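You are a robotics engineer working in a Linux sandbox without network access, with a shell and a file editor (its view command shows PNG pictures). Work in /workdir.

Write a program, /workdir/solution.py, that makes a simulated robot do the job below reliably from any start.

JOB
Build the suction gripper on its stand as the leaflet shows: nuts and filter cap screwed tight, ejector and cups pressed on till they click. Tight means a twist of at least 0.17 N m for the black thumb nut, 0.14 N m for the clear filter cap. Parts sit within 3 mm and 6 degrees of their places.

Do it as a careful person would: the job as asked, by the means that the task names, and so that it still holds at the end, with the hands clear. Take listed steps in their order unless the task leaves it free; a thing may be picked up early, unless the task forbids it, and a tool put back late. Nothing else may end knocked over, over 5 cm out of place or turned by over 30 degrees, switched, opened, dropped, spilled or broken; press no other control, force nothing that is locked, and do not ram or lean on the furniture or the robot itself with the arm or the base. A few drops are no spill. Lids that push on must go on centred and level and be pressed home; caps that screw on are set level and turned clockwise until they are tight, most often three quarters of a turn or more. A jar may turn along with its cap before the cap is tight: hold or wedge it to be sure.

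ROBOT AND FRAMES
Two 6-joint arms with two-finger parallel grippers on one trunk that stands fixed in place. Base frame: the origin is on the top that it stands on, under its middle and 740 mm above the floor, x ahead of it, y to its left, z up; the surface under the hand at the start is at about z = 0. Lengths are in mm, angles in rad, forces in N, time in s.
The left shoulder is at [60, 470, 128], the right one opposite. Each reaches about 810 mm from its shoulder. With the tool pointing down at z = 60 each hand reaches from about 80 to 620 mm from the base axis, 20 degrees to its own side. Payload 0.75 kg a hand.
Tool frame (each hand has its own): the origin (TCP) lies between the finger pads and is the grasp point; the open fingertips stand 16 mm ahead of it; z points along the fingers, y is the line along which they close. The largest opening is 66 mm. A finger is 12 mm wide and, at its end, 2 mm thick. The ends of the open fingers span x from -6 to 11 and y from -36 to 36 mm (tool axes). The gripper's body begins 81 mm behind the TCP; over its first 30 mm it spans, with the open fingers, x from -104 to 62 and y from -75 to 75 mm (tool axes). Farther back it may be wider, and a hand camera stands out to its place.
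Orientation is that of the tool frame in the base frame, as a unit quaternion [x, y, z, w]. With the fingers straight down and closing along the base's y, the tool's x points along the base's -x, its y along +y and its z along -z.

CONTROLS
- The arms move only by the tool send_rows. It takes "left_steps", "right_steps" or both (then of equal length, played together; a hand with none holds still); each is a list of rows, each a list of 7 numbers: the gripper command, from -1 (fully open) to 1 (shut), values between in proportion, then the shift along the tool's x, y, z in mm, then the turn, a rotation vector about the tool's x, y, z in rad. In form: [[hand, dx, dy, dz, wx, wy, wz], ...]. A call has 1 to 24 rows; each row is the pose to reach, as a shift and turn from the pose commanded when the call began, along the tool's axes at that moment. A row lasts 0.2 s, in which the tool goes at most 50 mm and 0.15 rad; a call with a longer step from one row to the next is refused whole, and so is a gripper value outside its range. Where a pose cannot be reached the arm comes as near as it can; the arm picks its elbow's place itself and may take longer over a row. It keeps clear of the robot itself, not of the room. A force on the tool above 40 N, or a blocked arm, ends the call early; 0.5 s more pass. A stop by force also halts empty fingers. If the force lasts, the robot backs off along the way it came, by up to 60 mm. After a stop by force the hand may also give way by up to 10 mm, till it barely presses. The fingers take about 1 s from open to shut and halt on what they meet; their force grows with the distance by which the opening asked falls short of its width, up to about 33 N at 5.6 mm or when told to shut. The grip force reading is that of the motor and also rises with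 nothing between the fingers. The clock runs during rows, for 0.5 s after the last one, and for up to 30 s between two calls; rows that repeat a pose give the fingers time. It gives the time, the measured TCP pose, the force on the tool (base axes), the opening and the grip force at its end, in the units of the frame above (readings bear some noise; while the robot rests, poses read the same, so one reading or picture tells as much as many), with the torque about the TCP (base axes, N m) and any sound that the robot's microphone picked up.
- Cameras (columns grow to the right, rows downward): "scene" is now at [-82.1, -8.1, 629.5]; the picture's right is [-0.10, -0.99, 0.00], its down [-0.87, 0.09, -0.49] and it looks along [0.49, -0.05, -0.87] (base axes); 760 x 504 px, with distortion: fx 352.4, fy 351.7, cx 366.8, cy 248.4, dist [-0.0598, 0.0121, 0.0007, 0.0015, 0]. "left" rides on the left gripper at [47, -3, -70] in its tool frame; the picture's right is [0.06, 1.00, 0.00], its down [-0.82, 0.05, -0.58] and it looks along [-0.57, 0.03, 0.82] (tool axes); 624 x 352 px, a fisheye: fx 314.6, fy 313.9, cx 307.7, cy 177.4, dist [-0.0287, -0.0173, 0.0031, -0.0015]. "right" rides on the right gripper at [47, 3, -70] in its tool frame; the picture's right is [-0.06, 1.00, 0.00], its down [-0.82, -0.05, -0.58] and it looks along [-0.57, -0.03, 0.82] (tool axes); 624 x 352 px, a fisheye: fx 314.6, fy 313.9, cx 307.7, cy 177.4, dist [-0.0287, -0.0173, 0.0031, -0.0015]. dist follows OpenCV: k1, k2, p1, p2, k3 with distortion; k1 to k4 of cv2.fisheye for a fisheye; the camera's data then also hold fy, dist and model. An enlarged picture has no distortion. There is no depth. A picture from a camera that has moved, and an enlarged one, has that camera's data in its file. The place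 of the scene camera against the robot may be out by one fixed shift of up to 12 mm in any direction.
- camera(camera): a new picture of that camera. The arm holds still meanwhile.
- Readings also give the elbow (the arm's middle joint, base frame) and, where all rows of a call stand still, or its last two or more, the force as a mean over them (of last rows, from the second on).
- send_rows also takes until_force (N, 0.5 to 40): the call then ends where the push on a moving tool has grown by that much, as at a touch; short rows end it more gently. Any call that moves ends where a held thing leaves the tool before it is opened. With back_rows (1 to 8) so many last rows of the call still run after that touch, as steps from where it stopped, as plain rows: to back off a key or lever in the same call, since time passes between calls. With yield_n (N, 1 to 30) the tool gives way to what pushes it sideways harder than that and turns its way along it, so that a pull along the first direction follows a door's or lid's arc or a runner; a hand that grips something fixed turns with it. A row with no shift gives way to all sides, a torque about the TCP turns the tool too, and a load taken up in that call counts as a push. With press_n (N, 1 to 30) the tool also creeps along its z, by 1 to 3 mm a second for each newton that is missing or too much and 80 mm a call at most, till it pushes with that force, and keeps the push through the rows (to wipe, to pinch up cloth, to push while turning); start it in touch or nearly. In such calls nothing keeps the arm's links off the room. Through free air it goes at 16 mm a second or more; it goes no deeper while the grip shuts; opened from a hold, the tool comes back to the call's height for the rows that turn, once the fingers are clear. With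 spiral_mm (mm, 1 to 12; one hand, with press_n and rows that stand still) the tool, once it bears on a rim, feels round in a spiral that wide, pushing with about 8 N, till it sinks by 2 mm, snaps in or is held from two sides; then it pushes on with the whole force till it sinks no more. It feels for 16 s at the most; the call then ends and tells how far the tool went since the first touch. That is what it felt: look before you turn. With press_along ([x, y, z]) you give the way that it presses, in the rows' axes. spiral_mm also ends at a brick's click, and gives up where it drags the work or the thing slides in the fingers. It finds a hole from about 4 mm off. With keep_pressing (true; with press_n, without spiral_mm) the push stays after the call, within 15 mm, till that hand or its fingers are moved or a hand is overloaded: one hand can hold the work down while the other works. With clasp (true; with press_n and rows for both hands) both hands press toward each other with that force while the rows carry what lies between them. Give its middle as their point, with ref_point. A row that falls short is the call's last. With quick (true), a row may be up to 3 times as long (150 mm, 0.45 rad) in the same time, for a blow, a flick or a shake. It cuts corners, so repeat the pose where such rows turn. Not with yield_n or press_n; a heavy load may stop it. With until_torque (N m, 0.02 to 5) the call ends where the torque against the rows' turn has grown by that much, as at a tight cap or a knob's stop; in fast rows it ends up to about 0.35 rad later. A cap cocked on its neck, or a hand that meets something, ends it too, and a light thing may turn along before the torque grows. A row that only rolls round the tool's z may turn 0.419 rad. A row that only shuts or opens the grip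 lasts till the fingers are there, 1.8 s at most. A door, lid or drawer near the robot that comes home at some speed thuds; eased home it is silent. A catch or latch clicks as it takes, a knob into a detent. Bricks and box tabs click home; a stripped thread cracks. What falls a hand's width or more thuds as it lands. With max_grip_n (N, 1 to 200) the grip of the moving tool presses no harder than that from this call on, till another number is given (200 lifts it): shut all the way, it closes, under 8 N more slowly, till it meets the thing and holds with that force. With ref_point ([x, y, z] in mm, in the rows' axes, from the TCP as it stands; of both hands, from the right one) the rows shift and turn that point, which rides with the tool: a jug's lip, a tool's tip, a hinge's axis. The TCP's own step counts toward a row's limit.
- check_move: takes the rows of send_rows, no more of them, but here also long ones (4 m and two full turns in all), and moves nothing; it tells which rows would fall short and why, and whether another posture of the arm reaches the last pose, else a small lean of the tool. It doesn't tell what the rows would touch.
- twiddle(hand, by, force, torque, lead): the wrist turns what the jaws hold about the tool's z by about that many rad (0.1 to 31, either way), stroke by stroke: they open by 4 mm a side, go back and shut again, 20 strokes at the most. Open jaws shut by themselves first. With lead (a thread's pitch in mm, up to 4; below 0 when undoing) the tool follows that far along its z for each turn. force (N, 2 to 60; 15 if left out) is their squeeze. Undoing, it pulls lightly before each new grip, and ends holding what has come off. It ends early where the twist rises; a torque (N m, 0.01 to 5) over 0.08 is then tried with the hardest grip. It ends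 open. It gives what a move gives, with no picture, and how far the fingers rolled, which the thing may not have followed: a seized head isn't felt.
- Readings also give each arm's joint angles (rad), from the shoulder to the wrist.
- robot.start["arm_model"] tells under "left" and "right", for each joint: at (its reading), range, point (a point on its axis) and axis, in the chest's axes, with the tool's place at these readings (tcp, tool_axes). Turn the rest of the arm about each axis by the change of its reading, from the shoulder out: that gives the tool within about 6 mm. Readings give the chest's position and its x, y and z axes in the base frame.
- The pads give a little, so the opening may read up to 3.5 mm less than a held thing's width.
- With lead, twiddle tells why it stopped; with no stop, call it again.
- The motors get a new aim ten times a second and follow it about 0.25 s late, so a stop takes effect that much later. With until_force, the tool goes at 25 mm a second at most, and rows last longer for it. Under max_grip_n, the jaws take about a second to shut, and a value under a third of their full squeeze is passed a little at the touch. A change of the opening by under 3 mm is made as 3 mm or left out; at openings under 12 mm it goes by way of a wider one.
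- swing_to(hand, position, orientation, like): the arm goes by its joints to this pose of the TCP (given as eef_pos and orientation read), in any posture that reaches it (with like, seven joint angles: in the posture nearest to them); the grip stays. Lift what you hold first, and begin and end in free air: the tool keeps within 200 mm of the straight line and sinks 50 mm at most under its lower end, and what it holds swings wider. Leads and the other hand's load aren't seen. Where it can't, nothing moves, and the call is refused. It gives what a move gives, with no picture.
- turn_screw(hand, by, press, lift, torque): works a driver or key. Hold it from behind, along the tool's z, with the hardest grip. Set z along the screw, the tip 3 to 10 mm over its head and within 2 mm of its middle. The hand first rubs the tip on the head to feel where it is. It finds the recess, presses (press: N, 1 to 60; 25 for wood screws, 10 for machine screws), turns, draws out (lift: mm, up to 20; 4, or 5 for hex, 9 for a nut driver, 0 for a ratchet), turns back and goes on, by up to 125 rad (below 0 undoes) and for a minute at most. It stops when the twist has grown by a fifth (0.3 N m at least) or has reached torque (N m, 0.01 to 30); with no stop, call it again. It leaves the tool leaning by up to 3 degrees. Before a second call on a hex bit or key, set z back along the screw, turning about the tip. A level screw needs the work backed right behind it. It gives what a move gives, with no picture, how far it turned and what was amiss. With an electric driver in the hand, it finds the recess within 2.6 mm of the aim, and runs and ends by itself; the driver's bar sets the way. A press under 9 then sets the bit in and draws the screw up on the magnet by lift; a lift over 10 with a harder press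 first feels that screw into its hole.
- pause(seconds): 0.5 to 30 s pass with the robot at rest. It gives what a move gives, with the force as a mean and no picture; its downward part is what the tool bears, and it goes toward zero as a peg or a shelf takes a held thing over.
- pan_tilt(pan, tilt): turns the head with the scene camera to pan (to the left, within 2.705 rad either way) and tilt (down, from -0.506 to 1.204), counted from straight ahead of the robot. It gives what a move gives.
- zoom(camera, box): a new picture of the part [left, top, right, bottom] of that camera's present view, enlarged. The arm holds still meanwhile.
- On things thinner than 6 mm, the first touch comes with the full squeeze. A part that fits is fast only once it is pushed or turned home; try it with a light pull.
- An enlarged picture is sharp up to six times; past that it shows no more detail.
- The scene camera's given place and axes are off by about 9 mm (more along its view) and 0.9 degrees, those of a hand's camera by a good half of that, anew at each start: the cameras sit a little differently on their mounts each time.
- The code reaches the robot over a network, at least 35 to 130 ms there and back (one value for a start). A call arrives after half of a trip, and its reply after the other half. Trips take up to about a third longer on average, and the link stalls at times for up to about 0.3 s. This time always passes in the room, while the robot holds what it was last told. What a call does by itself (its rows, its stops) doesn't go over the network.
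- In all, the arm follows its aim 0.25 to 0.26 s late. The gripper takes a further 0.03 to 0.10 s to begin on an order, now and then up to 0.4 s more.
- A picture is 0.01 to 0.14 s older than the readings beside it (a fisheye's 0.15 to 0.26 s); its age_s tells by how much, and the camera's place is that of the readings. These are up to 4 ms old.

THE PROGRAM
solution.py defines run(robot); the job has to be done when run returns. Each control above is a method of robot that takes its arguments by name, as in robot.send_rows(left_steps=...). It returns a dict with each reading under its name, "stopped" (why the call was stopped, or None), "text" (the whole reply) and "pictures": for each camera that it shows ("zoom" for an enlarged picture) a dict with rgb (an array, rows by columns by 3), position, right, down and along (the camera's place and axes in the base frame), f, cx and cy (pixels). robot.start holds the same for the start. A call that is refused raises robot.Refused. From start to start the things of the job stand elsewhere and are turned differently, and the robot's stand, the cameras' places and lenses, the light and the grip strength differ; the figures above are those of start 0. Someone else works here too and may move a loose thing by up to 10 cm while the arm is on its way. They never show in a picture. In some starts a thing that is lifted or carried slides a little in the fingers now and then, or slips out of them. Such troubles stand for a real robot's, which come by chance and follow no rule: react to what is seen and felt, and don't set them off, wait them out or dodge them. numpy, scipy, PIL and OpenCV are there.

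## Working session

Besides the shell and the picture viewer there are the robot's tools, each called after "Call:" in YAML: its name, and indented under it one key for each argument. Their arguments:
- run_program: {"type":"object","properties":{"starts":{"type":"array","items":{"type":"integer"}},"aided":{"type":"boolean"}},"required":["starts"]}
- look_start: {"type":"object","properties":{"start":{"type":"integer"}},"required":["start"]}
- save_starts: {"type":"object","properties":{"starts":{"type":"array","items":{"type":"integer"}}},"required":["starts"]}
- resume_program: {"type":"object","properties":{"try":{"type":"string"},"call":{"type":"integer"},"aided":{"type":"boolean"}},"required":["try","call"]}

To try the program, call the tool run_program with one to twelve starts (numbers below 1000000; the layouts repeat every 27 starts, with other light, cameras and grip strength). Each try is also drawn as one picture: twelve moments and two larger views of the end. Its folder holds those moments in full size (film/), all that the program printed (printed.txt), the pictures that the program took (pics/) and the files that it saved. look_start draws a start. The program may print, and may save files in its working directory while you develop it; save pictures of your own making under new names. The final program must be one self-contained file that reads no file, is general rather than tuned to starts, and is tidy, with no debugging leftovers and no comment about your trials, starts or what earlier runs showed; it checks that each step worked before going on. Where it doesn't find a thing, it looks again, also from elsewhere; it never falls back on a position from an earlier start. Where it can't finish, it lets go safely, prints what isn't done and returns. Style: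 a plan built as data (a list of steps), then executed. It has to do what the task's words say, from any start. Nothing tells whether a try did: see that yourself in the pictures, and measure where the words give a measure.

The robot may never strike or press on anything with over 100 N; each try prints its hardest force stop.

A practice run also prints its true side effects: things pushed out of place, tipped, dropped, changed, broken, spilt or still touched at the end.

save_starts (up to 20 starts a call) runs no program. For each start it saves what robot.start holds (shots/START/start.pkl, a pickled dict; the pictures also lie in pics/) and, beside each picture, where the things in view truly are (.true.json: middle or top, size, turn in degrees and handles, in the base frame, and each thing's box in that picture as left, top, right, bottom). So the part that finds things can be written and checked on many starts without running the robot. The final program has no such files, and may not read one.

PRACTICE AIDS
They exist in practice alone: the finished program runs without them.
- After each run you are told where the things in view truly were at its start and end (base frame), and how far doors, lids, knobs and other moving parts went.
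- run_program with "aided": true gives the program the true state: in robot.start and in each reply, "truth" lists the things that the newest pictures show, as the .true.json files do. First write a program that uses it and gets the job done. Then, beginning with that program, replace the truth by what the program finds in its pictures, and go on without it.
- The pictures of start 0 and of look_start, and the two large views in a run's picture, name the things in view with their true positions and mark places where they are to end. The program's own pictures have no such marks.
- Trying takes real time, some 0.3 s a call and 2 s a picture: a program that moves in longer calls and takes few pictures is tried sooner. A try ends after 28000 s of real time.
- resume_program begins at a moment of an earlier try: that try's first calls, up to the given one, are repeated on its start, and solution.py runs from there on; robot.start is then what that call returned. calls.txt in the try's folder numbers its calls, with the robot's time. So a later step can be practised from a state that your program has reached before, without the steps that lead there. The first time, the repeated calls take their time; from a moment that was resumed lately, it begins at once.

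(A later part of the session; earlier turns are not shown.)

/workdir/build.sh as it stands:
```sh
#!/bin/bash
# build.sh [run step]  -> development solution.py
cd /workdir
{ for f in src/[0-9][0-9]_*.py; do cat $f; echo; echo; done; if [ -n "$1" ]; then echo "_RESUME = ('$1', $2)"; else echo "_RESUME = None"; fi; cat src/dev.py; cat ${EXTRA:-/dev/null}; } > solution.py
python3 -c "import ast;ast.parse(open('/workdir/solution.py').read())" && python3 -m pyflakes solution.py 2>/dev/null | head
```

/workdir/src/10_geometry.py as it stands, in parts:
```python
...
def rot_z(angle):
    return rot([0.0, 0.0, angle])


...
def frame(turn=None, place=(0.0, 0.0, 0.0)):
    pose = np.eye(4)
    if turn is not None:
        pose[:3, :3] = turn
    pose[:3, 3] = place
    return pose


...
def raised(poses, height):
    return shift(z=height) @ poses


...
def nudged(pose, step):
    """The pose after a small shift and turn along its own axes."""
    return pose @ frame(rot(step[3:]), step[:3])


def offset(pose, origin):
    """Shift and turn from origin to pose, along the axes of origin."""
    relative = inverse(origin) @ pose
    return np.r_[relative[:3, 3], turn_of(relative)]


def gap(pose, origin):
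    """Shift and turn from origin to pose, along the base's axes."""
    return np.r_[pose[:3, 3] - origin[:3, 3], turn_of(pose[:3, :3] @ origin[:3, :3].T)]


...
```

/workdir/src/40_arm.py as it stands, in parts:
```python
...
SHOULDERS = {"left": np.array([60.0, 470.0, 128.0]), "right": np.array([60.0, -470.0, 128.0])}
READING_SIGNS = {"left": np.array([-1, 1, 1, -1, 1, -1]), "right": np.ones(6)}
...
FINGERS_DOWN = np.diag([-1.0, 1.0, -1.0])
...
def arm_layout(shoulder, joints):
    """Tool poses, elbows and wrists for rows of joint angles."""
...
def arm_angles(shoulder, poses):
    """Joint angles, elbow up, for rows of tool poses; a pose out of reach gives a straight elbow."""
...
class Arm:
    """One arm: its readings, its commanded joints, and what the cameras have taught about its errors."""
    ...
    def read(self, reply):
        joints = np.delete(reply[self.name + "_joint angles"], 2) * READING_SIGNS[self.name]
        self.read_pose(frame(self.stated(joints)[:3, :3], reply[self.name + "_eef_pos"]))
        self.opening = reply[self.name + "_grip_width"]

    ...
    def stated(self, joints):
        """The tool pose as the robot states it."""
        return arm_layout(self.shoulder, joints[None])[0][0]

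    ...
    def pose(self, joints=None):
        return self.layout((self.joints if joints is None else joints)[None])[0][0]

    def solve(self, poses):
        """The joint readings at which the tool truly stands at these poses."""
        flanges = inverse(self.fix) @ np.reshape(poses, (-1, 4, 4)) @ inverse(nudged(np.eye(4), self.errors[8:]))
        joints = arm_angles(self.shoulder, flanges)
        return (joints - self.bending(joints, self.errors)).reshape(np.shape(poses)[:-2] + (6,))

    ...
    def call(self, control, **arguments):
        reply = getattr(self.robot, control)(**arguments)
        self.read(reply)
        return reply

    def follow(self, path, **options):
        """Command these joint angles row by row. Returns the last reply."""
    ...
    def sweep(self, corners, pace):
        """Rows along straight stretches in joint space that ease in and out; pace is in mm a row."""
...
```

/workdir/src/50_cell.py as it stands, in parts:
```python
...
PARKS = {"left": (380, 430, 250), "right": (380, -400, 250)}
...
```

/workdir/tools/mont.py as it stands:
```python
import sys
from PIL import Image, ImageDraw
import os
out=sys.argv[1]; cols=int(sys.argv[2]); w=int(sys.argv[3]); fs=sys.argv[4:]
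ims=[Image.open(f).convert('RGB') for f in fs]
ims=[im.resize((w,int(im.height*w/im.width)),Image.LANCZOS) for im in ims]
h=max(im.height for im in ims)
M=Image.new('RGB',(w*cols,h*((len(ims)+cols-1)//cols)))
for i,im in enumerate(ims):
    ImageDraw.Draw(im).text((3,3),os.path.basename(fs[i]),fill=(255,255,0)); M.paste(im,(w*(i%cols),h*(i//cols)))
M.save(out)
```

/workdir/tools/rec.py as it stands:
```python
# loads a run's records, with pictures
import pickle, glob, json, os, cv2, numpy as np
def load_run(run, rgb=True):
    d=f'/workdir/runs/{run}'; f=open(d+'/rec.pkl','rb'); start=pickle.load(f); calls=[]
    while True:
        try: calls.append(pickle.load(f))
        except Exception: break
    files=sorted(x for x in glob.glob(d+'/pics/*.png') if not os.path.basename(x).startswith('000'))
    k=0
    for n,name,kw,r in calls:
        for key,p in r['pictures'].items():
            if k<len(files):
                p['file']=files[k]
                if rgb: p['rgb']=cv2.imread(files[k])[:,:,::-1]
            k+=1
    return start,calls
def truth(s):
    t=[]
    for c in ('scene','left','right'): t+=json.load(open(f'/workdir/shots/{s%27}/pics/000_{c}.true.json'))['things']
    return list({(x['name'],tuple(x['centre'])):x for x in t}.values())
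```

```bash
cd /workdir; cut -c1-230 runs/014_start3/log.txt | head -150; echo; sed -n 18,200p runs/014_start0/log.txt | cut -c1-200 | head -60
```

```text
[0 0s c0] STEP 0 prepare
[1 4s c1]   move left cost 0.99 13 [380. 430. 250.] [-0.8 -0.9 -3.9 -1.   0.7  0.2]
[2 5s c1]   move right cost 0.33 4 [ 380. -400.  250.] [ 0.6  1.8  3.9  0.1 -0.5 -0.2]
[12 6s c4] survey [('leaflet', 0.73, [519.0, 101.0, 132.0]), ('manifold', 0.95, [74.0, 234.0, 23.0]), ('wide tray', 1.01, [209.0, -310.0, 9.0]), ('long tray', 0.93, [329.0, -310.0, 7.0]), ('keeper', 0.89, [226.0, 306.0, 16.0]), ('
[13 13s c4]   move right cost 0.60 7 [ 250. -300.  130.] [ 2.7 -0.4 -0.8 -0.2 -0.2 -0.1]
[15 13s c5] mount right 0.71 [ 13.9   5.  -12.1   0.3   0.6   0.2] [1.1 1.1 1.1]
[16 13s c5]   localise 0.85 ['stand', 'wide t', 'long t'] [ 4.1 -6.8 -0.8 -3.7  1.   0.9]
[17 16s c5]   move right cost 0.69 9 [ 250. -120.  140.] [ 2.6 -4.6 -2.5 -0.8 -0.4 -0.8]
[18 16s c5]   localise 0.86 ['manifo', 'stand', 'wide t', 'long t', 'keeper'] [ 0.5 -3.   3.2  0.2  0.6  0.1]
[19 19s c5]   move right cost 0.87 9 [230. -60. 130.] [ 3.  -4.  -2.9 -0.9 -0.4 -0.6]
[20 19s c5]   localise 0.75 ['manifo', 'stand', 'wide t', 'keeper'] [ 0.2 -0.5  1.2 -0.   0.6 -0.3]
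[21 23s c5]   move right cost 1.02 16 [ 380. -400.  250.] [ 1.2  2.6 -3.6  0.1  0.7  0.4]
[22 25s c6]   move left cost 0.72 8 [250. 250. 130.] [ 0.6  2.5 -1.6 -0.1  0.3  0.2]
[24 25s c6] mount left 0.84 [ 5.4 -0.3 -5.3  0.3 -0.  -0.1] [1.  0.9 0.9]
[25 25s c6]   localise 0.88 ['stand', 'keeper'] [ 1.5  3.2  0.8  1.4 -0.3 -6.4]
[26 28s c6]   move left cost 0.72 8 [250. 120. 140.] [ 0.3  6.5 -1.5  0.4 -0.2  0.5]
[27 28s c6]   localise 0.83 ['manifo', 'stand', 'wide t', 'long t', 'keeper'] [ 0.4 -0.1  0.9 -0.3 -0.1  0.2]
[28 31s c6]   move left cost 0.90 9 [250.  60. 140.] [ 1.4  6.8 -1.3  0.4 -0.2  0.7]
[29 31s c6]   localise 0.84 ['manifo', 'stand', 'wide t', 'long t'] [ 0.6 -0.5  0.9  0.1  0.6 -0.1]
[29 31s c6] STEP 1 clear_stand [Seat(part='plunger', place=(-68.0, 16.0, 8), depth=12), Seat(part='nut', place=(-104.0, 0.0, 31), depth=15), Seat(part='filter', place=(101.0, 0.0, 28), depth=12), Seat(part='cap', place=(101.0, 0.0
[29 31s c6] STEP 2 put Seat(part='manifold', place=(0, 0, 0), depth=15)
[29 31s c7]  plan left 0.48 [ 74. 234.  23.] final w 56 tilts [7, 7]
[30 34s c7]   move left cost 0.81 8 [ 73. 230.  73.] [ 3.1  1.1 -1.9  0.1 -0.6 -0.2]
[31 34s c7]   localise 0.81 ['manifo', 'stand', 'wide t', 'long t', 'keeper'] [ 1.6 -0.3  0.8 -0.2  0.3 -0.2]
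[31 34s c7]   refind manifold [0.86] [-0.4 -0.3 -0.   0.1 -0.   0. ]
[32 36s c7]    settle [ 3.1  2.8 -4.1  0.1 -1.2  0.3]
[33 38s c7]    settle [-0.1  0.2 -0.1 -0.3  0.2 -0. ]
[34 38s c7]   refind manifold [0.91] [ 0.5  0.2 -1.2 -0.   0.1  0.1]
[35 41s c7]   at grip [ 3.5  7.1 -0.7  1.1 -0.8  0.6]
[37 42s c7]   shut 55.90 31.80 [-0.8  8.3 -1.2  1.2 -0.3  0.7]
[40 45s c7]   refind manifold [0.94] [-0.2 -1.2  0.6 -0.1  0.1  0.7]
[41 49s c8]   move left cost 1.21 13 [169.  19. 105.] [-1.2  2.3 -4.6  0.7 -0.3 -0.2]
[42 49s c8]   localise 0.83 ['stand', 'wide t', 'long t'] [-0.1 -0.4  2.1  0.1  0.1 -0.1]
[43 51s c8]   move left cost 0.45 5 [244. -16.  85.] [-1.5  5.4 -9.5  1.4  0.2  0.1]
[44 51s c8]   refind manifold [0.89] [-0.   0.1 -0.   0.  -0.   0. ]
[44 51s c8]   line up [-1.1  6.5 30.2  1.8  0.3  0.1]
[45 53s c8]    settle [  0.3   0.4 -10.7   0.1  -0.1   0.3]
[46 54s c8]    settle [ 1.   3.8 -2.3  0.8  0.4  0.1]
[47 56s c8]    settle [ 0.6  0.5 -1.1  0.4  0.1  0.3]
[48 58s c8]    settle [ 0.   0.3 -0.3 -0.1  0.1  0.3]
[49 58s c8]   refind manifold [0.94] [ 0.   0.   0.2 -0.5 -0.   0. ]
[49 58s c8]   line up [-0.   0.6 19.8 -0.4  0.2  0.2]
[50 61s c8]   sunk 10 [ 0.2  0.3  5.7 -0.2 -0.6  0.1] [0.6, -5.7, -1.0] 
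[52 62s c8]   sunk -2 [ 0.4  0.5  0.3  0.  -0.1  0.3] [-2.0, 5.0, 5.0] 
[56 66s c9]   localise 0.91 ['stand', 'manifo', 'wide t', 'long t'] [ 0.  -0.6 -0.4  0.   0.1  0.1]
[56 66s c9]   refind manifold [0.88] [ 0.   0.5  0.1  0.1 -0.   0.2]
[56 66s c9]   seated [ 0.1  0.5  0.1  0.1 -0.   0.2]
[56 66s c9] STEP 3 put Seat(part='plunger', place=(-68.0, 16.0, 8), depth=12)
[56 66s c10]  plan right 0.40 [ 394. -218.   27.] final w 9.60 tilts [0, 0]
[57 72s c10]   move left cost 0.99 15 [380. 430. 250.] [ 0.9 -0.2 -3.3  0.1  0.9 -0.5]
[58 74s c10]   move right cost 0.48 8 [ 396. -217.   97.] [ 1.2 -0.9  3.2  0.1 -0.2 -0.7]
[59 74s c10]   localise 0.83 ['manifo', 'stand', 'long t'] [ 1.1  1.6  1.4  0.4  0.3 -0.2]
[59 74s c10]   refind plunger [0.58] [ 1.9 -2.3 -0.3  0.4 -0.   0. ]
[60 76s c10]    settle [ 0.4 -2.5 -5.2 -0.6  0.3  0.2]
[61 78s c10]    settle [ 0.3 -0.6  0.4  0.1 -0.1 -0.1]
[62 78s c10]   refind plunger [0.69] [-0.5 -0.4 -0.4  0.2  0.2  0. ]
[63 81s c10]   at grip [-0.6  1.7 -0.6  0.1  0.6 -0.3]
[65 82s c10]   shut 8.80 32.30 [-0.3  1.4 -1.2  0.2  0.5 -0.3]
[68 84s c10]   refind plunger [0.63] [-0.3  0.1 -0.5  0.5  0.3  0. ]
[69 88s c11]   move right cost 1.98 15 [261.  44. 114.] [ 2.4 -1.5 -4.9 -0.9 -0.   0.3]
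[70 88s c11]   localise 0.86 ['manifo', 'stand', 'wide t', 'long t'] [-3.2  2.6  2.4 -0.5  0.1  0.1]
[70 88s c11]   refind plunger [0.6] [-0.1 -0.4 -0.4 -0.8  0.4 -0. ]
[70 88s c11]   line up [-1.8 -0.7 34.  -2.2  0.5  0. ]
[71 91s c11]    settle [  1.1  -0.7 -10.9  -0.8   0.3   0.3]
[72 92s c11]    settle [ 0.9 -0.1  0.1  0.2 -0.1 -0.2]
[73 94s c11]    settle [-0.4 -0.2 -1.8 -0.3 -0.   0. ]
[74 96s c11]    settle [ 1.3 -0.3  0.6  0.   0.  -0.3]
[75 98s c11]    settle [-0.7  1.   0.8  0.1 -0.   0.1]
[76 98s c11]   localise 0.91 ['manifo', 'stand', 'wide t', 'long t'] [-0.7  0.9  1.7 -0.  -0.   0.2]
[76 98s c11]   refind plunger [0.52, 0.48] [ 0.1  0.2  0.1  0.9 -0.3 -0. ]
[76 98s c11]   line up [-1.6  2.6 19.2  1.1 -0.2 -0. ]
[77 100s c11]    settle [ 2.8  0.2 -3.4 -0.5  0.   0.1]
[78 102s c11]    settle [-2.2  0.3 -3.6 -0.2  0.2  0. ]
[79 104s c11]    settle [-2.2 -0.1 -3.6  0.   0.2  0.3]
[80 106s c11]    settle [-1.3  0.2 -2.4 -0.3 -0.2  0. ]
[81 108s c11]    settle [-1.4  0.6 -1.1 -0.1  0.1  0.1]
[82 108s c12]   localise 0.92 ['manifo', 'stand', 'wide t', 'long t'] [ 1.  -0.2 -0.7 -0.   0.  -0. ]
[82 108s c12]   refind plunger [0.52, 0.48] [ 0.  -0.1  0.1 -0.  -0.1  0. ]
[82 108s c12]   line up [-1.1  0.1 15.  -0.   0.1  0. ]
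[83 110s c12]    settle [  1.2   0.  -12.5  -0.7   0.3   0.3]
[84 112s c12]    settle [-4.8  0.3 -2.8 -0.4  0.4  0.1]
[85 114s c12]    settle [-1.   0.  -0.8 -0.1  0.2  0.1]
[86 116s c12]    settle [-1.3  0.1 -0.4 -0.3 -0.2  0.1]
[87 117s c12]    settle [-0.5 -0.5 -0.1  0.1  0.2  0.1]
[88 117s c12]   localise 0.92 ['manifo', 'stand', 'wide t', 'long t'] [-0.3  0.  -0.2  0.1  0.  -0. ]
[88 117s c12]   refind plunger [0.52, 0.48] [-0.1  0.3  0.1  3.   0.4 -0. ]
[88 117s c12]   line up [-1.9  1.5 16.6  3.3  0.7 -0. ]
[89 120s c12]    settle [-0.8 -0.1 -4.6 -0.2  0.4 -0.3]
[90 121s c12]    settle [-0.4  0.1 -4.4 -0.5  0.1 -0.3]
[91 123s c12]    settle [ 0.1 -0.2 -2.8 -0.3  0.1 -0. ]
[92 125s c12]    settle [ 0.9 -0.9 -1.   0.2  0.1 -0.3]
[93 127s c12]    settle [-0.1  0.4 -0.2  0.1  0.2  0.2]
[94 127s c12]   localise 0.90 ['manifo', 'stand', 'wide t', 'long t'] [-0.5  0.6 -0.8 -0.   0.   0.1]
[94 127s c12]   refind plunger [0.53, 0.4] [-0.   0.1  0.4 -0.3  0.2  0. ]
[94 127s c12]   line up [-1.4  1.1 16.2 -0.2  0.4  0. ]
[95 129s c12]    settle [-3.2  1.1 -3.  -0.2  0.3 -0.2]
[96 131s c12]    settle [-1.   0.8  1.4  0.4 -0.2 -0. ]
[97 133s c12]    settle [-0.6 -0.7  1.1  0.1  0.3 -0.2]
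[98 134s c12]    settle [ 0.7 -0.6  0.4  0.3 -0.2 -0.1]
[99 136s c12]    settle [ 0.3  0.1 -0.8 -0.1  0.1 -0.1]
[100 138s c13]   sunk 7 [ 0.5  0.4 10.   0.  -0.1 -0. ] [2.2, 3.6, -0.8] 
[102 141s c13]   sunk -2 [ 0.3  0.1 -0.2  0.1 -0.2 -0.1] [0.4, -1.1, 11.5] 
[106 145s c13]   localise 0.87 ['manifo', 'stand', 'wide t', 'long t'] [ 0.4 -0.2 -0.  -0.  -0.  -0.1]
[106 145s c13]   refind plunger [0.56, 0.49] [-0.2 -0.2 -0.5 -0.2  0.2  0. ]
[106 145s c13]   seated [-0.3 -0.3 -0.5 -0.2  0.2  0. ]
[106 145s c13] STEP 4 put Seat(part='plunger', place=(-18.0, 16.0, 8), depth=12)
[106 145s c14]  plan left 0.43 [ 94. -42.  27.] final w 9.60 tilts [7, 7]
[107 150s c14]   move right cost 1.86 15 [ 380. -400.  250.] [-1.1  1.1 -3.9  0.6  0.7  0.1]
[108 154s c14]   move left cost 1.14 17 [ 98. -42.  97.] [ 4.   5.7 -5.2  1.1 -0.1  0.2]
[109 154s c14]   localise 0.73 ['manifo', 'stand', 'wide t', 'long t', 'keeper'] [-0.1  0.6  1.4  0.2  0.3 -0.1]
[109 154s c14]   refind plunger [0.55, 0.52] [-0.5  0.4 -0.4 -0.1 -0.4 -0. ]
[110 156s c14]    settle [  2.3   3.5 -10.3   1.1   0.2   0.2]
[111 158s c14]    settle [-0.6 -0.6  0.1 -0.  -0.  -0.1]
[112 158s c14]   refind plunger [0.56, 0.54] [-0.9  1.  -0.4  0.6  0.3  0. ]
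[113 160s c14]   at grip [ 1.3  0.5  0.8 -0.2 -0.3 -0.1]
[115 162s c14]   shut 8.60 31.60 [ 0.3  1.6 -1.7  0.3  0.2 -0.1]
[118 164s c15]   refind plunger [0.54, 0.4] [ 1.   0.2  0.1  0.7 -0.1  0. ]
[120 172s c15]   move left cost 3.18 29 [258.  -1. 113.] [-1.2  1.1 -8.6  1.1  0.2  0.1]
[121 172s c15]   localise 0.87 ['manifo', 'stand', 'wide t', 'keeper'] [ 0.1  0.5 -0.1 -0.1  0.1  0.2]
[121 172s c15]   refind plunger [0.53, 0.51] [-0.6  0.4 -1.9 -0.  -0.5 -0. ]
[121 172s c15]   line up [-0.7  3.7 26.5  1.2 -0.3 -0. ]
[122 174s c15]    settle [ 2.4  4.2 -7.4  0.7 -0.2  0.3]
[123 176s c15]    settle [ 0.6  0.2 -3.   0.4 -0.   0.1]
[124 178s c15]    settle [-0.3  0.9 -0.4  0.1 -0.   0.1]
[125 179s c15]    settle [-0.1  0.6  0.8  0.   0.1 -0. ]
[126 179s c15]   localise 0.89 ['manifo', 'stand', 'keeper'] [-1.1  0.1  2.2 -0.  -0.2 -0.1]
[126 179s c15]   refind plunger [0.49, 0.45] [ 0.5 -0.3  1.5  0.1  0.1  0. ]
[126 179s c15]   line up [ 0.3  1.2 21.   0.3 -0.1 -0. ]
[127 182s c15]    settle [ 2.7  3.4 -3.7  0.5 -0.5  0.5]
[128 184s c15]    settle [-1.5  1.3 -3.9  0.3  0.4 -0.1]
[129 186s c15]    settle [-1.5  0.2 -2.5  0.3  0.2 -0.2]
[130 187s c15]    settle [-1.2 -0.2 -1.2  0.2  0.  -0.2]
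[131 189s c15]    settle [-0.3 -1.1 -0.8  0.1 -0.1 -0.1]
[132 189s c16]   localise 0.87 ['manifo', 'stand', 'keeper'] [ 1.8  0.3  0.5 -0.  -0.3  0.2]
[132 189s c16]   refind plunger [0.52, 0.48] [-0.1 -0.1  0.5  0.   0.7  0. ]
[132 189s c16]   line up [ 2.4 -0.1 17.1  0.4  0.2 -0. ]
[133 192s c16]    settle [ 1.5  2.9 -3.   0.4 -0.6  0.4]
[134 193s c16]    settle [-0.9 -0.3 -3.8  0.4  0.1 -0.4]
[135 195s c16]    settle [-2.   1.  -3.1  0.4  0.3 -0.2]
[136 197s c16]    settle [-1.   0.2 -1.3  0.   0.1  0.4]
[137 199s c16]    settle [ 0.1 -0.1 -1.9 -0.1 -0.1  0.1]
[138 199s c16]   localise 0.88 ['manifo', 'stand', 'keeper'] [ 0.  -0.1 -0.4  0.   0.2 -0. ]
[138 199s c16]   refind plunger [0.53, 0.49] [ 0.1  0.   0.1 -0.  -0.5 -0. ]
[138 199s c16]   line up [ 1.2  0.6 15.1  0.2 -0.4 -0. ]
[139 201s c16]    settle [ 1.1  3.7 -3.6  0.5 -0.5  0.1]
[140 203s c16]    settle [-0.8 -0.  -5.1  0.1  0.2  0.1]
[141 205s c16]    settle [-0.8  0.5 -2.8  0.4  0.  -0.2]
[142 207s c16]    settle [-1.   0.2 -0.7  0.5  0.1 -0.1]
[143 208s c16]    settle [-0.7 -0.3 -1.5  0.3 -0.  -0. ]
[144 208s c16]   localise 0.89 ['manifo', 'stand', 'keeper'] [ 1.  -0.6  0.6 -0.3  0.1 -0. ]

[28 32s c8]   move left cost 0.90 9 [250.  60. 140.] [ 1.   4.  -5.4  1.3 -0.2  0.6]
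[29 32s c8]   localise 0.84 ['manifo', 'stand', 'wide t', 'long t'] [ 0.5  0.3 -0.7  0.  -0.2  0.1]
[29 32s c8] STEP 1 clear_stand [Seat(part='plunger', place=(-68.0, 16.0, 8), depth=12), Seat(part='nut', place=(-104.0, 0.0, 31), depth=15), Seat(part='filter', place=(101.0, 0.0, 28), depth=12), Seat
[29 32s c8] STEP 2 put Seat(part='manifold', place=(0, 0, 0), depth=15)
[29 32s c9]  plan left 0.43 [228. 286.  23.] final w 56 tilts [8, 8]
[30 35s c9]   move left cost 0.78 8 [229. 282.  74.] [-2.2 -0.6 -3.3  0.5 -0.  -0.8]
[31 35s c9]   localise 0.84 ['manifo', 'stand', 'wide t', 'long t', 'keeper'] [-2.4 -0.8  0.6 -0.1  0.3  0. ]
[31 35s c9]   refind manifold [0.89] [ 0.4 -0.2  0.1 -0.1  0.  -0.1]
[32 38s c9]    settle [ 0.9  3.  -3.6  0.7 -0.4  0.3]
[33 39s c9]    settle [ 0.5 -0.2 -0.6 -0.1 -0.1  0.1]
[34 39s c9]   refind manifold [0.93] [ 0.4  0.3 -0.6  0.   0.1  0.2]
[35 42s c9]   at grip [ 3.5 -0.2  0.7 -0.1 -0.9  0.4]
[37 44s c9]   shut 55.70 32.80 [ 2.6 -0.3  0.1 -0.  -0.7  0.6]
[40 46s c10]   refind manifold [0.93] [ 0.4 -0.8  1.2 -0.1  0.1  0.3]
[41 50s c10]   move left cost 0.78 10 [220.  61. 105.] [ 2.3  5.5 -8.8  1.2 -0.1  0.8]
[42 50s c10]   localise 0.87 ['stand', 'wide t', 'long t'] [ 1.2 -0.1 -0.9  0.1  0.1  0. ]
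[43 52s c10]   move left cost 0.42 5 [295.  26.  85.] [-0.8  4.6 -8.7  1.4  0.2  0.6]
[44 52s c10]   refind manifold [0.89] [-0.   0.1 -0.   0.1  0.   0. ]
[44 52s c10]   line up [-0.2  5.6 32.   1.5  0.2  0.5]
[45 54s c10]    settle [ 1.9  1.6 -5.5  0.6 -0.2  0.1]
[46 56s c10]    settle [-0.   1.2 -5.4  0.5  0.1  0.4]
[47 58s c10]    settle [ 1.8  1.9 -3.9  0.4 -0.1  0.3]
[48 59s c10]    settle [ 0.4  0.3 -1.7  0.3  0.   0.2]
[49 61s c10]    settle [ 1.8  1.3 -1.5  0.1 -0.1  0. ]
[50 61s c10]   refind manifold [0.94] [ 0.   0.1  0.1 -0.4  0.   0. ]
[50 61s c10]   line up [ 2.6  1.8 18.6 -0.4 -0.1  0. ]
[51 64s c10]    settle [ 0.2  1.4 -5.3  0.8 -0.3  0.2]
[52 65s c10]    settle [ 2.4  1.2 -5.4  0.4  0.   0. ]
[53 67s c10]    settle [ 1.1  3.  -3.4  0.4  0.1  0.2]
[54 69s c10]    settle [ 0.9  0.2 -1.4  0.4  0.2  0.4]
[55 71s c10]    settle [ 0.7  0.5 -1.7 -0.1  0.   0.1]
[56 71s c11]   refind manifold [0.94] [-0.   0.1  0.1 -0.4 -0.   0. ]
[56 71s c11]   line up [ 1.4  1.1 18.4 -0.3 -0.   0.1]
[57 73s c11]    settle [ 1.8  1.4 -5.6  0.7 -0.2  0.2]
[58 75s c11]    settle [ 1.9  1.5 -5.4  0.5 -0.1  0.6]
[59 77s c11]    settle [ 0.6  2.  -3.   0.  -0.1 -0.1]
[60 78s c11]    settle [ 1.9  1.3 -1.6  0.3  0.2  0.1]
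[61 80s c11]    settle [-0.4 -0.2 -1.1  0.3 -0.1 -0.2]
[62 80s c11]   refind manifold [0.94] [-0.   0.2 -0.  -0.6 -0.1 -0. ]
[62 80s c11]   line up [ 0.5  0.3 18.9 -0.3 -0.2 -0.2]
[63 83s c11]   sunk 10 [-0.4  0.3 14.6  0.3  0.1  0.1] [-3.6, 6.0, 19.6] 
[65 86s c11]   sunk -2 [-2.6 -1.7 -3.2  0.3  0.3 -0.1] [-1.5, 1.7, 20.0] 
[69 89s c11]   localise 0.92 ['stand', 'manifo', 'wide t', 'long t'] [ 1.4  0.3 -0.8 -0.   0.   0.2]
[69 89s c11]   refind manifold [0.92] [-0.1 -0.7 -0.5  0.1 -0.   0.2]
[69 89s c12]   seated [-0.  -0.7 -0.5  0.1 -0.   0.2]
[69 89s c12] STEP 3 put Seat(part='plunger', place=(-68.0, 16.0, 8), depth=12)
[69 89s c12]  plan left 0.52 [377. -37.  28.] final w 9.60 tilts [15, 15]
[71 97s c13]   move left cost 2.58 26 [377. -32.  96.] [-0.2  0.5 -7.8  0.6 -0.5 -0.5]
[72 97s c13]   localise 0.85 ['manifo', 'stand', 'wide t', 'long t', 'keeper'] [ 2.4  3.8  0.6  0.2 -0.6 -0.1]
[72 97s c13]   refind plunger [0.6] [ 0.7  0.  -0.3  0.5  0.3  0. ]
[73 100s c13]    settle [ -0.8   2.1 -14.9   0.9   0.5  -0.2]
[74 100s c13] Traceback (most recent call last):
  File "solution.py", line 1642, in run
    try: _run(R)
         ~~~~^^^
  File "solution.py", line 1570, in run
    getattr(builder, action)(*arguments)
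    ~~~~~~~~~~~~~~~~~~~~~~~~^^^^^^^^^^^^
  File "solution.py", line 1519, in put
    if not self.pick(move):
```

```bash
cd /workdir; tail -32 runs/014_start3/log.txt | cut -c1-150 | head -16; ls runs/014_start3/dbg | tr '\n' ' '; D=runs/014_start3/dbg; python3 tools/mont.py /tmp/a.png 4 490 $D/0036* $D/0038* $D/0049* $D/0053* $D/0062* $D/0064* $D/0066* $D/0068* $D/0094* $D/0101* $D/0103* $D/0106*
```

```text
[141 205s c16]    settle [-0.8  0.5 -2.8  0.4  0.  -0.2]
[142 207s c16]    settle [-1.   0.2 -0.7  0.5  0.1 -0.1]
[143 208s c16]    settle [-0.7 -0.3 -1.5  0.3 -0.  -0. ]
[144 208s c16]   localise 0.89 ['manifo', 'stand', 'keeper'] [ 1.  -0.6  0.6 -0.3  0.1 -0. ]
[144 208s c17]   refind plunger [0.5, 0.46] [ 0.1  0.   0.1 -0.5 -0.8 -0. ]
[144 208s c17]   line up [ 1.5 -0.4 16.1 -0.2 -0.9 -0. ]
[145 211s c17]    settle [ 1.5  3.3 -2.8  0.5 -0.7  0.2]
[146 213s c17]    settle [ 0.5  0.7 -3.1  0.2 -0.1  0. ]
[147 214s c17]    settle [-0.9 -0.9 -3.1  0.3  0.3  0.2]
[148 216s c17]    settle [-1.5  0.4 -2.9  0.3  0.4  0.2]
[149 218s c17]    settle [-1.   0.2 -2.9 -0.   0.2 -0.3]
[150 220s c17]   sunk 7 [ 0.3 -0.1 13.3 -0.6 -0.6 -0.4] [1.3, -0.6, 14.9] 
[152 222s c17]   sunk -2 [ 6.  -3.   8.3 -1.6 -1.1  0.6] [4.9, -3.5, 18.1] 
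[156 226s c17]   localise 0.88 ['manifo', 'stand', 'wide t', 'long t', 'keeper'] [-1.2 -0.5 -2.7  0.3  0.3 -0.1]
[156 226s c17]   refind plunger [0.16, 0.14] [0. 0. 0. 0. 0. 0.]
[156 226s c17] Traceback (most recent call last):
0012_survey.jpg 0031_manifold.jpg 0034_manifold.jpg 0036_open.jpg 0038_shut.jpg 0040_manifold.jpg 0044_manifold.jpg 0049_manifold.jpg 0051_sunk.jpg 0053_sunk.jpg 0056_manifold.jpg 0059_plunger.jpg 0062_plunger.jpg 0064_open.jpg 0066_shut.jpg 0068_plunger.jpg 0070_plunger.jpg 0076_plunger.jpg 0082_plunger.jpg 0088_plunger.jpg 0094_plunger.jpg 0101_sunk.jpg 0103_sunk.jpg 0106_plunger.jpg 0109_plunger.jpg 0112_plunger.jpg 0114_open.jpg 0116_shut.jpg 0118_plunger.jpg 0121_plunger.jpg 0126_plunger.jpg 0132_plunger.jpg 0138_plunger.jpg 0144_plunger.jpg 0151_sunk.jpg 0153_sunk.jpg 0156_plunger.jpg 
```

View /tmp/a.png

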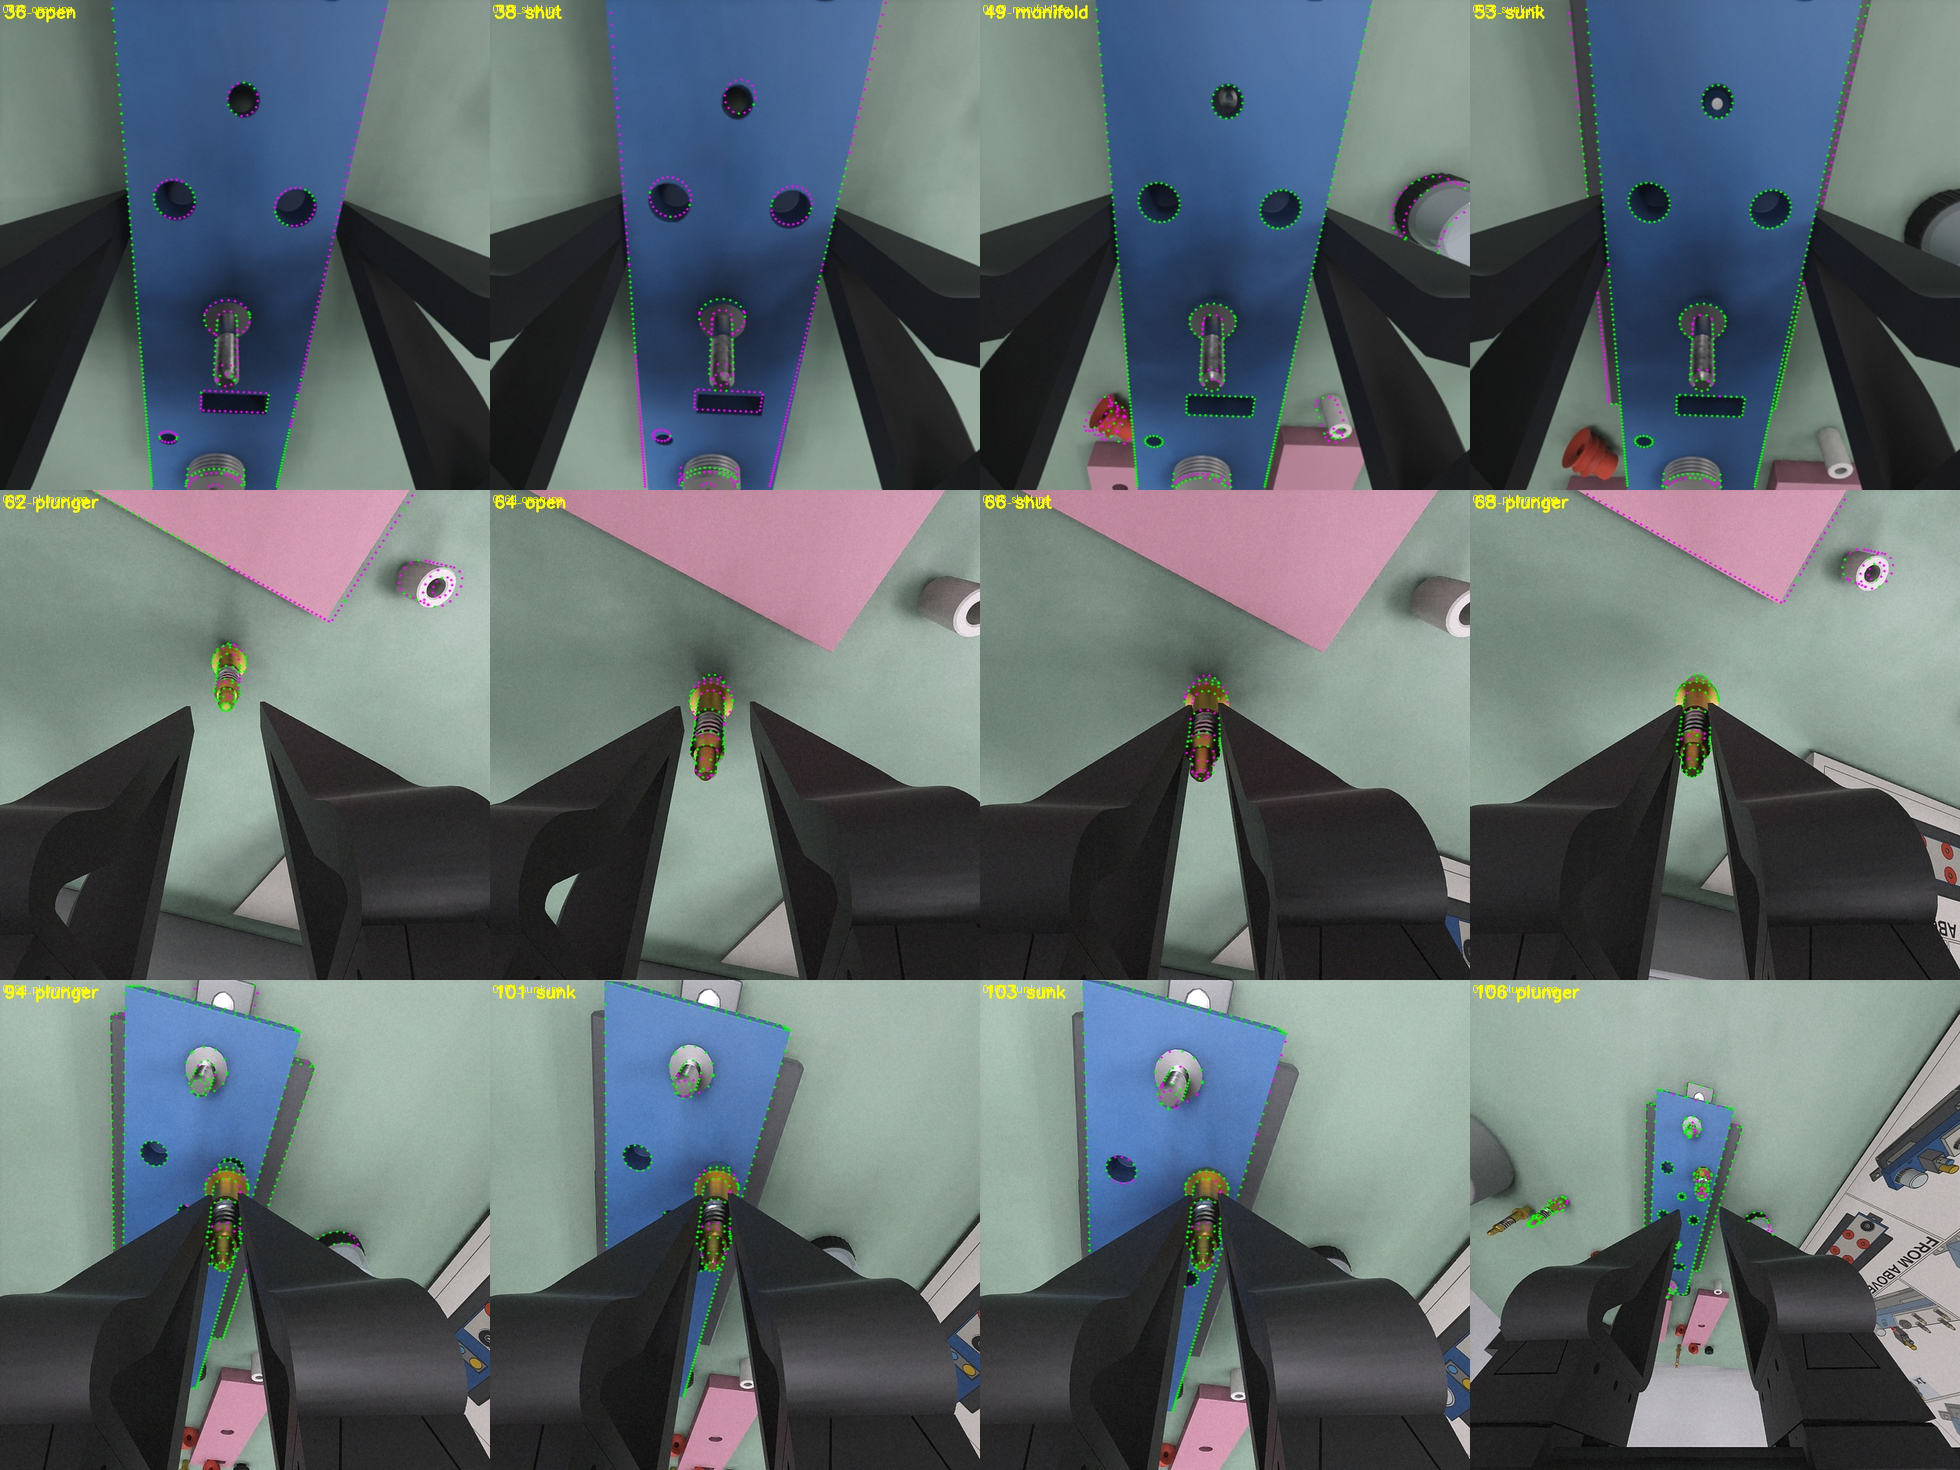

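```bash
cd /workdir; cat > tools/j1.py <<'E'
exec(open('/workdir/tools/lib.py').read()); exec(open('/workdir/tools/rec.py').read())
def note(*a): pass
class Fake:
    def __init__(s,start): s.start=start
def track(run):
    st,C=load_run(run,False); A={h:Arm(Fake(st),h) for h in SHOULDERS}; cmd={h:a.stated(a.joints) for h,a in A.items()}; out={h:[] for h in A}
    for n,name,kw,r in C:
        if name!='send_rows': continue
        for h,a in A.items():
            if h+'_steps' in kw:
                before=a.joints.copy(); rows=kw[h+'_steps']; P=np.array([nudged(cmd[h],np.array(x[1:])) for x in rows]); cmd[h]=P[-1]; a.read(r)
                out[h].append(dict(n=n,q0=before,q=a.joints.copy(),path=arm_angles(a.shoulder,P),force=np.array(r[h+'_wrist_force']),open=a.opening,raw=np.delete(r[h+'_joint angles'],2)*READING_SIGNS[h]))
                if r['stopped']: cmd[h]=a.stated(a.joints)
    return out
if __name__=='__main__':
    o=track(sys.argv[1])
    np.set_printoptions(precision=0,formatter={'float':lambda x:'%5.0f'%x})
    for e in o[sys.argv[2]]:
        if int(sys.argv[3])<=e['n']<=int(sys.argv[4]): print('%3d %2d'%(e['n'],len(e['path'])),'q',e['q'][[1,2,4]]*1000,'dq',(e['q']-e['q0'])*1000,'lag',(e['path'][-1]-e['q'])*1000,'F',e['force'])
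E
python3 tools/j1.py 014_start3 left 0 156
```

```text
  1 14 q [ -117  1645  1624] dq [  997  -812  1114   -17  -316   981] lag [   -9    -4    -9    19     2    -4] F [    3    -1     1]
 22  9 q [ -168  2098  1213] dq [ -732   -51   453    14  -412  -729] lag [   -8     2    -2    12     4    -9] F [    3    -2    -0]
 26  9 q [  146  1690  1296] dq [ -215   313  -408   -14    83   723] lag [   -4    14   -14    -0     3     4] F [   -2     2    -1]
 28 10 q [  325  1433  1379] dq [  -64   179  -257     3    83   980] lag [   -5    15   -15    -2     3     8] F [   -1     2    -0]
 30  9 q [ -157  2312  1100] dq [ -412  -482   879    47  -279  -708] lag [   -3     0     2   -10     6     0] F [    0    -2    -0]
 32  7 q [ -119  2346  1035] dq [  -18    39    33    16   -65   -44] lag [   13    11     5   -14     3    12] F [   -0    -0     1]
 33  6 q [ -126  2335  1044] dq [    5    -7   -10   -26     9    28] lag [   10    15     1   -10     9     7] F [   -1     0     1]
 35 11 q [  -22  2402   899] dq [    6   104    67    24  -145   -29] lag [    4    21    13   -13   -17     7] F [   -0     3    22]
 37  2 q [  -24  2406   897] dq [   -9    -2     4   -14    -1    -1] lag [   13    23     9     1   -15     8] F [   -5     3    26]
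 39  9 q [ -161  2324  1100] dq [    3  -138   -82    -5   203     1] lag [   10   -11   -17   -11    13    18] F [   -0     0    -5]
 41 14 q [  516  1270  1507] dq [  199   677 -1054    -3   406    14] lag [    7     5     3    -7    -1     4] F [   -1     0    -2]
 43  6 q [  755   940  1603] dq [  123   239  -330    17    97   121] lag [    4     3    -9    -3    -1     5] F [   -1     4    -4]
 45  7 q [  772   976  1526] dq [    2    18    36    -5   -77    -6] lag [   11     9     6    -7     9    -3] F [    1    -4    -2]
 46  6 q [  766   962  1561] dq [    4    -7   -14    -2    35    10] lag [    6     8    -1    -6     2    -6] F [    0    -1    -3]
 47  6 q [  771   947  1562] dq [   -4     5   -15     2     1    -7] lag [    6     2     9    -7    -4    -2] F [   -1    -0    -2]
 48  6 q [  763   958  1551] dq [    0    -8    11    -4   -11     0] lag [    5     7     1    -4     3     0] F [    0    -0    -2]
 50  9 q [  775   984  1515] dq [   -5    13    25    13   -36    -5] lag [    7     9     9     1    11     4] F [    1    -6    -1]
 52  6 q [  786   982  1513] dq [    3    11    -1    -7    -2     1] lag [    6    13     9   -10    -8     6] F [   -2     5     5]
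 54  2 q [  789   987  1500] dq [    1     3     5    -4   -12     1] lag [    5    10     4    -6     5     5] F [    1    -2     1]
 55 10 q [  755   872  1662] dq [   -1   -33  -115    -3   161     5] lag [    6   -20    -7    -3     1     8] F [   -1     0    -2]
 57 16 q [ -110  1642  1614] dq [ 1103  -865   770   -49   -48  -456] lag [   -8    -6    -7    19     6   -18] F [    2    -0     1]
108 18 q [  603  1149  1415] dq [-1310   712  -493  -133  -198 -1304] lag [   -5    10   -12    -9     4    -2] F [   -0     5    -1]
110  7 q [  628  1195  1338] dq [   -7    26    46     5   -77    -0] lag [    6     7     8   -12    -1    10] F [   -0    -1     1]
111  6 q [  618  1177  1345] dq [   -7   -11   -18     2     7    -4] lag [    7     6    11   -12    -1    11] F [   -1    -0     0]
113  8 q [  653  1235  1261] dq [    2    35    58    -2   -84    14] lag [    6    11     4   -16     3     9] F [   -0     0     0]
115  2 q [  658  1235  1266] dq [    1     6    -0    -8     5     3] lag [    4     5     4    -8    -1     6] F [   -0     2     3]
117  8 q [  602  1148  1421] dq [   -1   -56   -86    19   155   -28] lag [    6   -20   -10   -11     3    -1] F [   -1     1    -2]
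119 24 q [  519  1206  1352] dq [  204   -82    57   183   -69  3303] lag [    6   -16     4    -3     0    14] F [    1    -4    -0]
120  6 q [  505  1273  1266] dq [   34   -15    67    35   -85   563] lag [    6    -6     5    -6     3     6] F [    1    -2     0]
122  7 q [  514  1314  1212] dq [   11    10    41    -2   -55    -1] lag [    7    17     1    -1     6    -6] F [   -1    -0     5]
123  6 q [  518  1293  1224] dq [   -4     4   -21    -5    12     2] lag [    7    10     2    -4     5    -3] F [   -0     1     1]
124  6 q [  510  1298  1223] dq [   -0    -8     6    -2    -1    -0] lag [    8    14    -2    -5     6    -1] F [    0     0     1]
125  6 q [  509  1295  1226] dq [    1    -0    -3    -3     3     4] lag [    7    15    -1    -2     4    -4] F [    0     1     2]
127  8 q [  514  1315  1206] dq [    4     5    20    12   -20    -9] lag [   -8    20     9    -5    -0    -1] F [    1     1     7]
128  6 q [  516  1311  1209] dq [   -3     2    -4   -17     3    11] lag [   -8    17    -0    -1     3    -3] F [    1    -0     6]
129  6 q [  517  1305  1212] dq [   -2     1    -6     3     3     0] lag [   -6    15    -0    -0     2    -5] F [    1    -0     1]
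130  6 q [  516  1303  1212] dq [   -0    -2    -2     2     0    -0] lag [   -5    15    -0    -1     2    -5] F [    1    -1     1]
131  6 q [  519  1297  1214] dq [    0     3    -6     2     2    -3] lag [   -4    11     6    -4     0    -3] F [    1    -1    -0]
133  8 q [  509  1326  1195] dq [   -3   -10    29    17   -19   -16] lag [   -7    22     6    -6     2     0] F [   -0     1    12]
134  6 q [  519  1310  1204] dq [   -2    10   -15   -12     8    14] lag [   -5    15     7    -7     3    -3] F [    1    -1     3]
135  6 q [  514  1316  1205] dq [    0    -5     6    -4     1    -1] lag [   -3    14     1    -4     2    -5] F [   -0     1     4]
136  6 q [  512  1314  1202] dq [    1    -2    -1     2    -3   -11] lag [   -3    15    -0    -5     5     4] F [   -0    -0     1]
137  6 q [  512  1316  1196] dq [    1     0     2     2    -6     4] lag [   -3    15    -4    -7    12     4] F [    0     0     1]
139  8 q [  508  1328  1198] dq [    3    -4    11     5     2     1] lag [   -7    24     3    -5     3    -4] F [    0    -0    10]
140  6 q [  518  1316  1197] dq [   -1    10   -12   -14    -0     3] lag [   -7    18    -4    -2    12    -2] F [   -0    -1     1]
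141  6 q [  516  1311  1207] dq [   -1    -2    -5     4    10     4] lag [   -5    16    -5    -5     9    -4] F [    0    -1     1]
142  6 q [  516  1303  1217] dq [   -1     0    -8    -0     9    -1] lag [   -3    13     2    -5    -0    -3] F [    0    -0     1]
143  6 q [  516  1306  1210] dq [   -0     0     3     1    -7    -2] lag [   -2    11     1    -7     2    -0] F [   -0     0     0]
145  8 q [  517  1311  1220] dq [    4     1     4     4    11     2] lag [   -6    26     5    -8     1    -2] F [    1     1    11]
146  6 q [  524  1299  1224] dq [    1     7   -12   -12     3     6] lag [   -7    22     0   -11     6    -1] F [    0     1    10]
147  6 q [  531  1288  1233] dq [   -2     6   -11    -6     9    -2] lag [   -5    14     8    -7     0     2] F [   -0     1    10]
148  6 q [  525  1296  1230] dq [    0    -5     8    -1    -3     0] lag [   -5    14     3    -5     1     4] F [    0     0     5]
149  6 q [  522  1302  1220] dq [    1    -3     6     1   -10     8] lag [   -5    15    -4    -4    11    -2] F [    2     0    -0]
150  8 q [  515  1318  1197] dq [   -1    -7    15     9   -23    -3] lag [   -4    30    18    -9     3    -6] F [    1    -1    15]
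152  8 q [  524  1321  1165] dq [    7     9     4     4   -32   -14] lag [  -10    43    29   -20     9     1] F [    5    -4    18]
154  2 q [  546  1338  1165] dq [   -1    22    17   -13    -0     1] lag [   -9    21    12    -7    10     0] F [    2    -2     9]
155 11 q [  504  1227  1325] dq [   -7   -42  -111    -3   159    12] lag [    0   -11   -20    -7     9    14] F [    0    -0    -1]
```

```bash
cd /workdir; cat > exp/e10.py <<'E'
def _run(robot):
    a=Arm(robot,'right'); l=Arm(robot,'left')
    l.follow(l.sweep([l.solve(frame(FINGERS_DOWN,PARKS['left']))],40))
    def cmd(path):
        origin=a.stated(a.aim); P=arm_layout(a.shoulder,np.array(path))[0]
        a.call('send_rows',right_steps=[[-1,*offset(p,origin).tolist()] for p in P]); a.aim=np.array(path[-1])
    f=lambda v:' '.join('%5.1f'%x for x in v*1000)
    T=frame(rot_z(0.9)@FINGERS_DOWN,(250,20,150)); q=a.solve(T)
    cmd(a.sweep([q],40)+[q]); 
    note('down 2mm steps')
    for k in range(20):
        q0=a.joints; cmd([a.solve(raised(T,-2*k))]); note(f(a.joints-q0),'|',f(a.aim-a.joints),'|',gap(a.pose(),raised(T,-2*k))[:3])
    note('up')
    for k in range(19,-1,-1):
        q0=a.joints; cmd([a.solve(raised(T,-2*k))]); note(f(a.joints-q0),'|',f(a.aim-a.joints),'|',gap(a.pose(),raised(T,-2*k))[:3])
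    note('waist, rolls')
    for d in [1]*10+[-1]*14:
        q0=a.joints; cmd([a.aim+d*np.array([.003,0,0,.003,0,.003])]); note(f(a.joints-q0),'|',f(a.aim-a.joints))
    note('wait')
    for k in range(3):
        q0=a.joints; cmd([a.aim]*5); note(f(a.joints-q0),'|',f(a.aim-a.joints))
    g=a.solve(raised(T,-20)); back=np.array([.025,-.04,-.045,.025,.06,.025])
    note('repeat fast')
    for k in range(5):
        cmd([g+back*s for s in (1,1,.75,.5,.25,0)]); note(f(a.aim-a.joints),'|',gap(a.pose(),a.stated(g))[:3])
    note('repeat slow')
    for k in range(5):
        cmd([g+back*s for s in (1,1,.75,.5,.35,.25,.18,.12,.08,.04,0)]); note(f(a.aim-a.joints),'|',gap(a.pose(),a.stated(g))[:3])
    note('dither')
    for k in range(6):
        amp=np.array([.02,-.03,-.03,.02,.02,.02])*(1 if k%2 else -1)
        cmd([g+amp*(-1)**i*(1-i/16) for i in range(17)]); note(f(a.aim-a.joints),'|',gap(a.pose(),a.stated(g))[:3])
    note('dither slow')
    for k in range(6):
        amp=np.array([.016,-.022,-.02,.016,.016,.016])*(1 if k%2 else -1)
        cmd([g+amp*(-1)**(i//2)*(1-(i//2)/10) for i in range(21)]); note(f(a.aim-a.joints),'|',gap(a.pose(),a.stated(g))[:3])
E
EXTRA=exp/e10.py ./build.sh
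```

```text
(no output)
```

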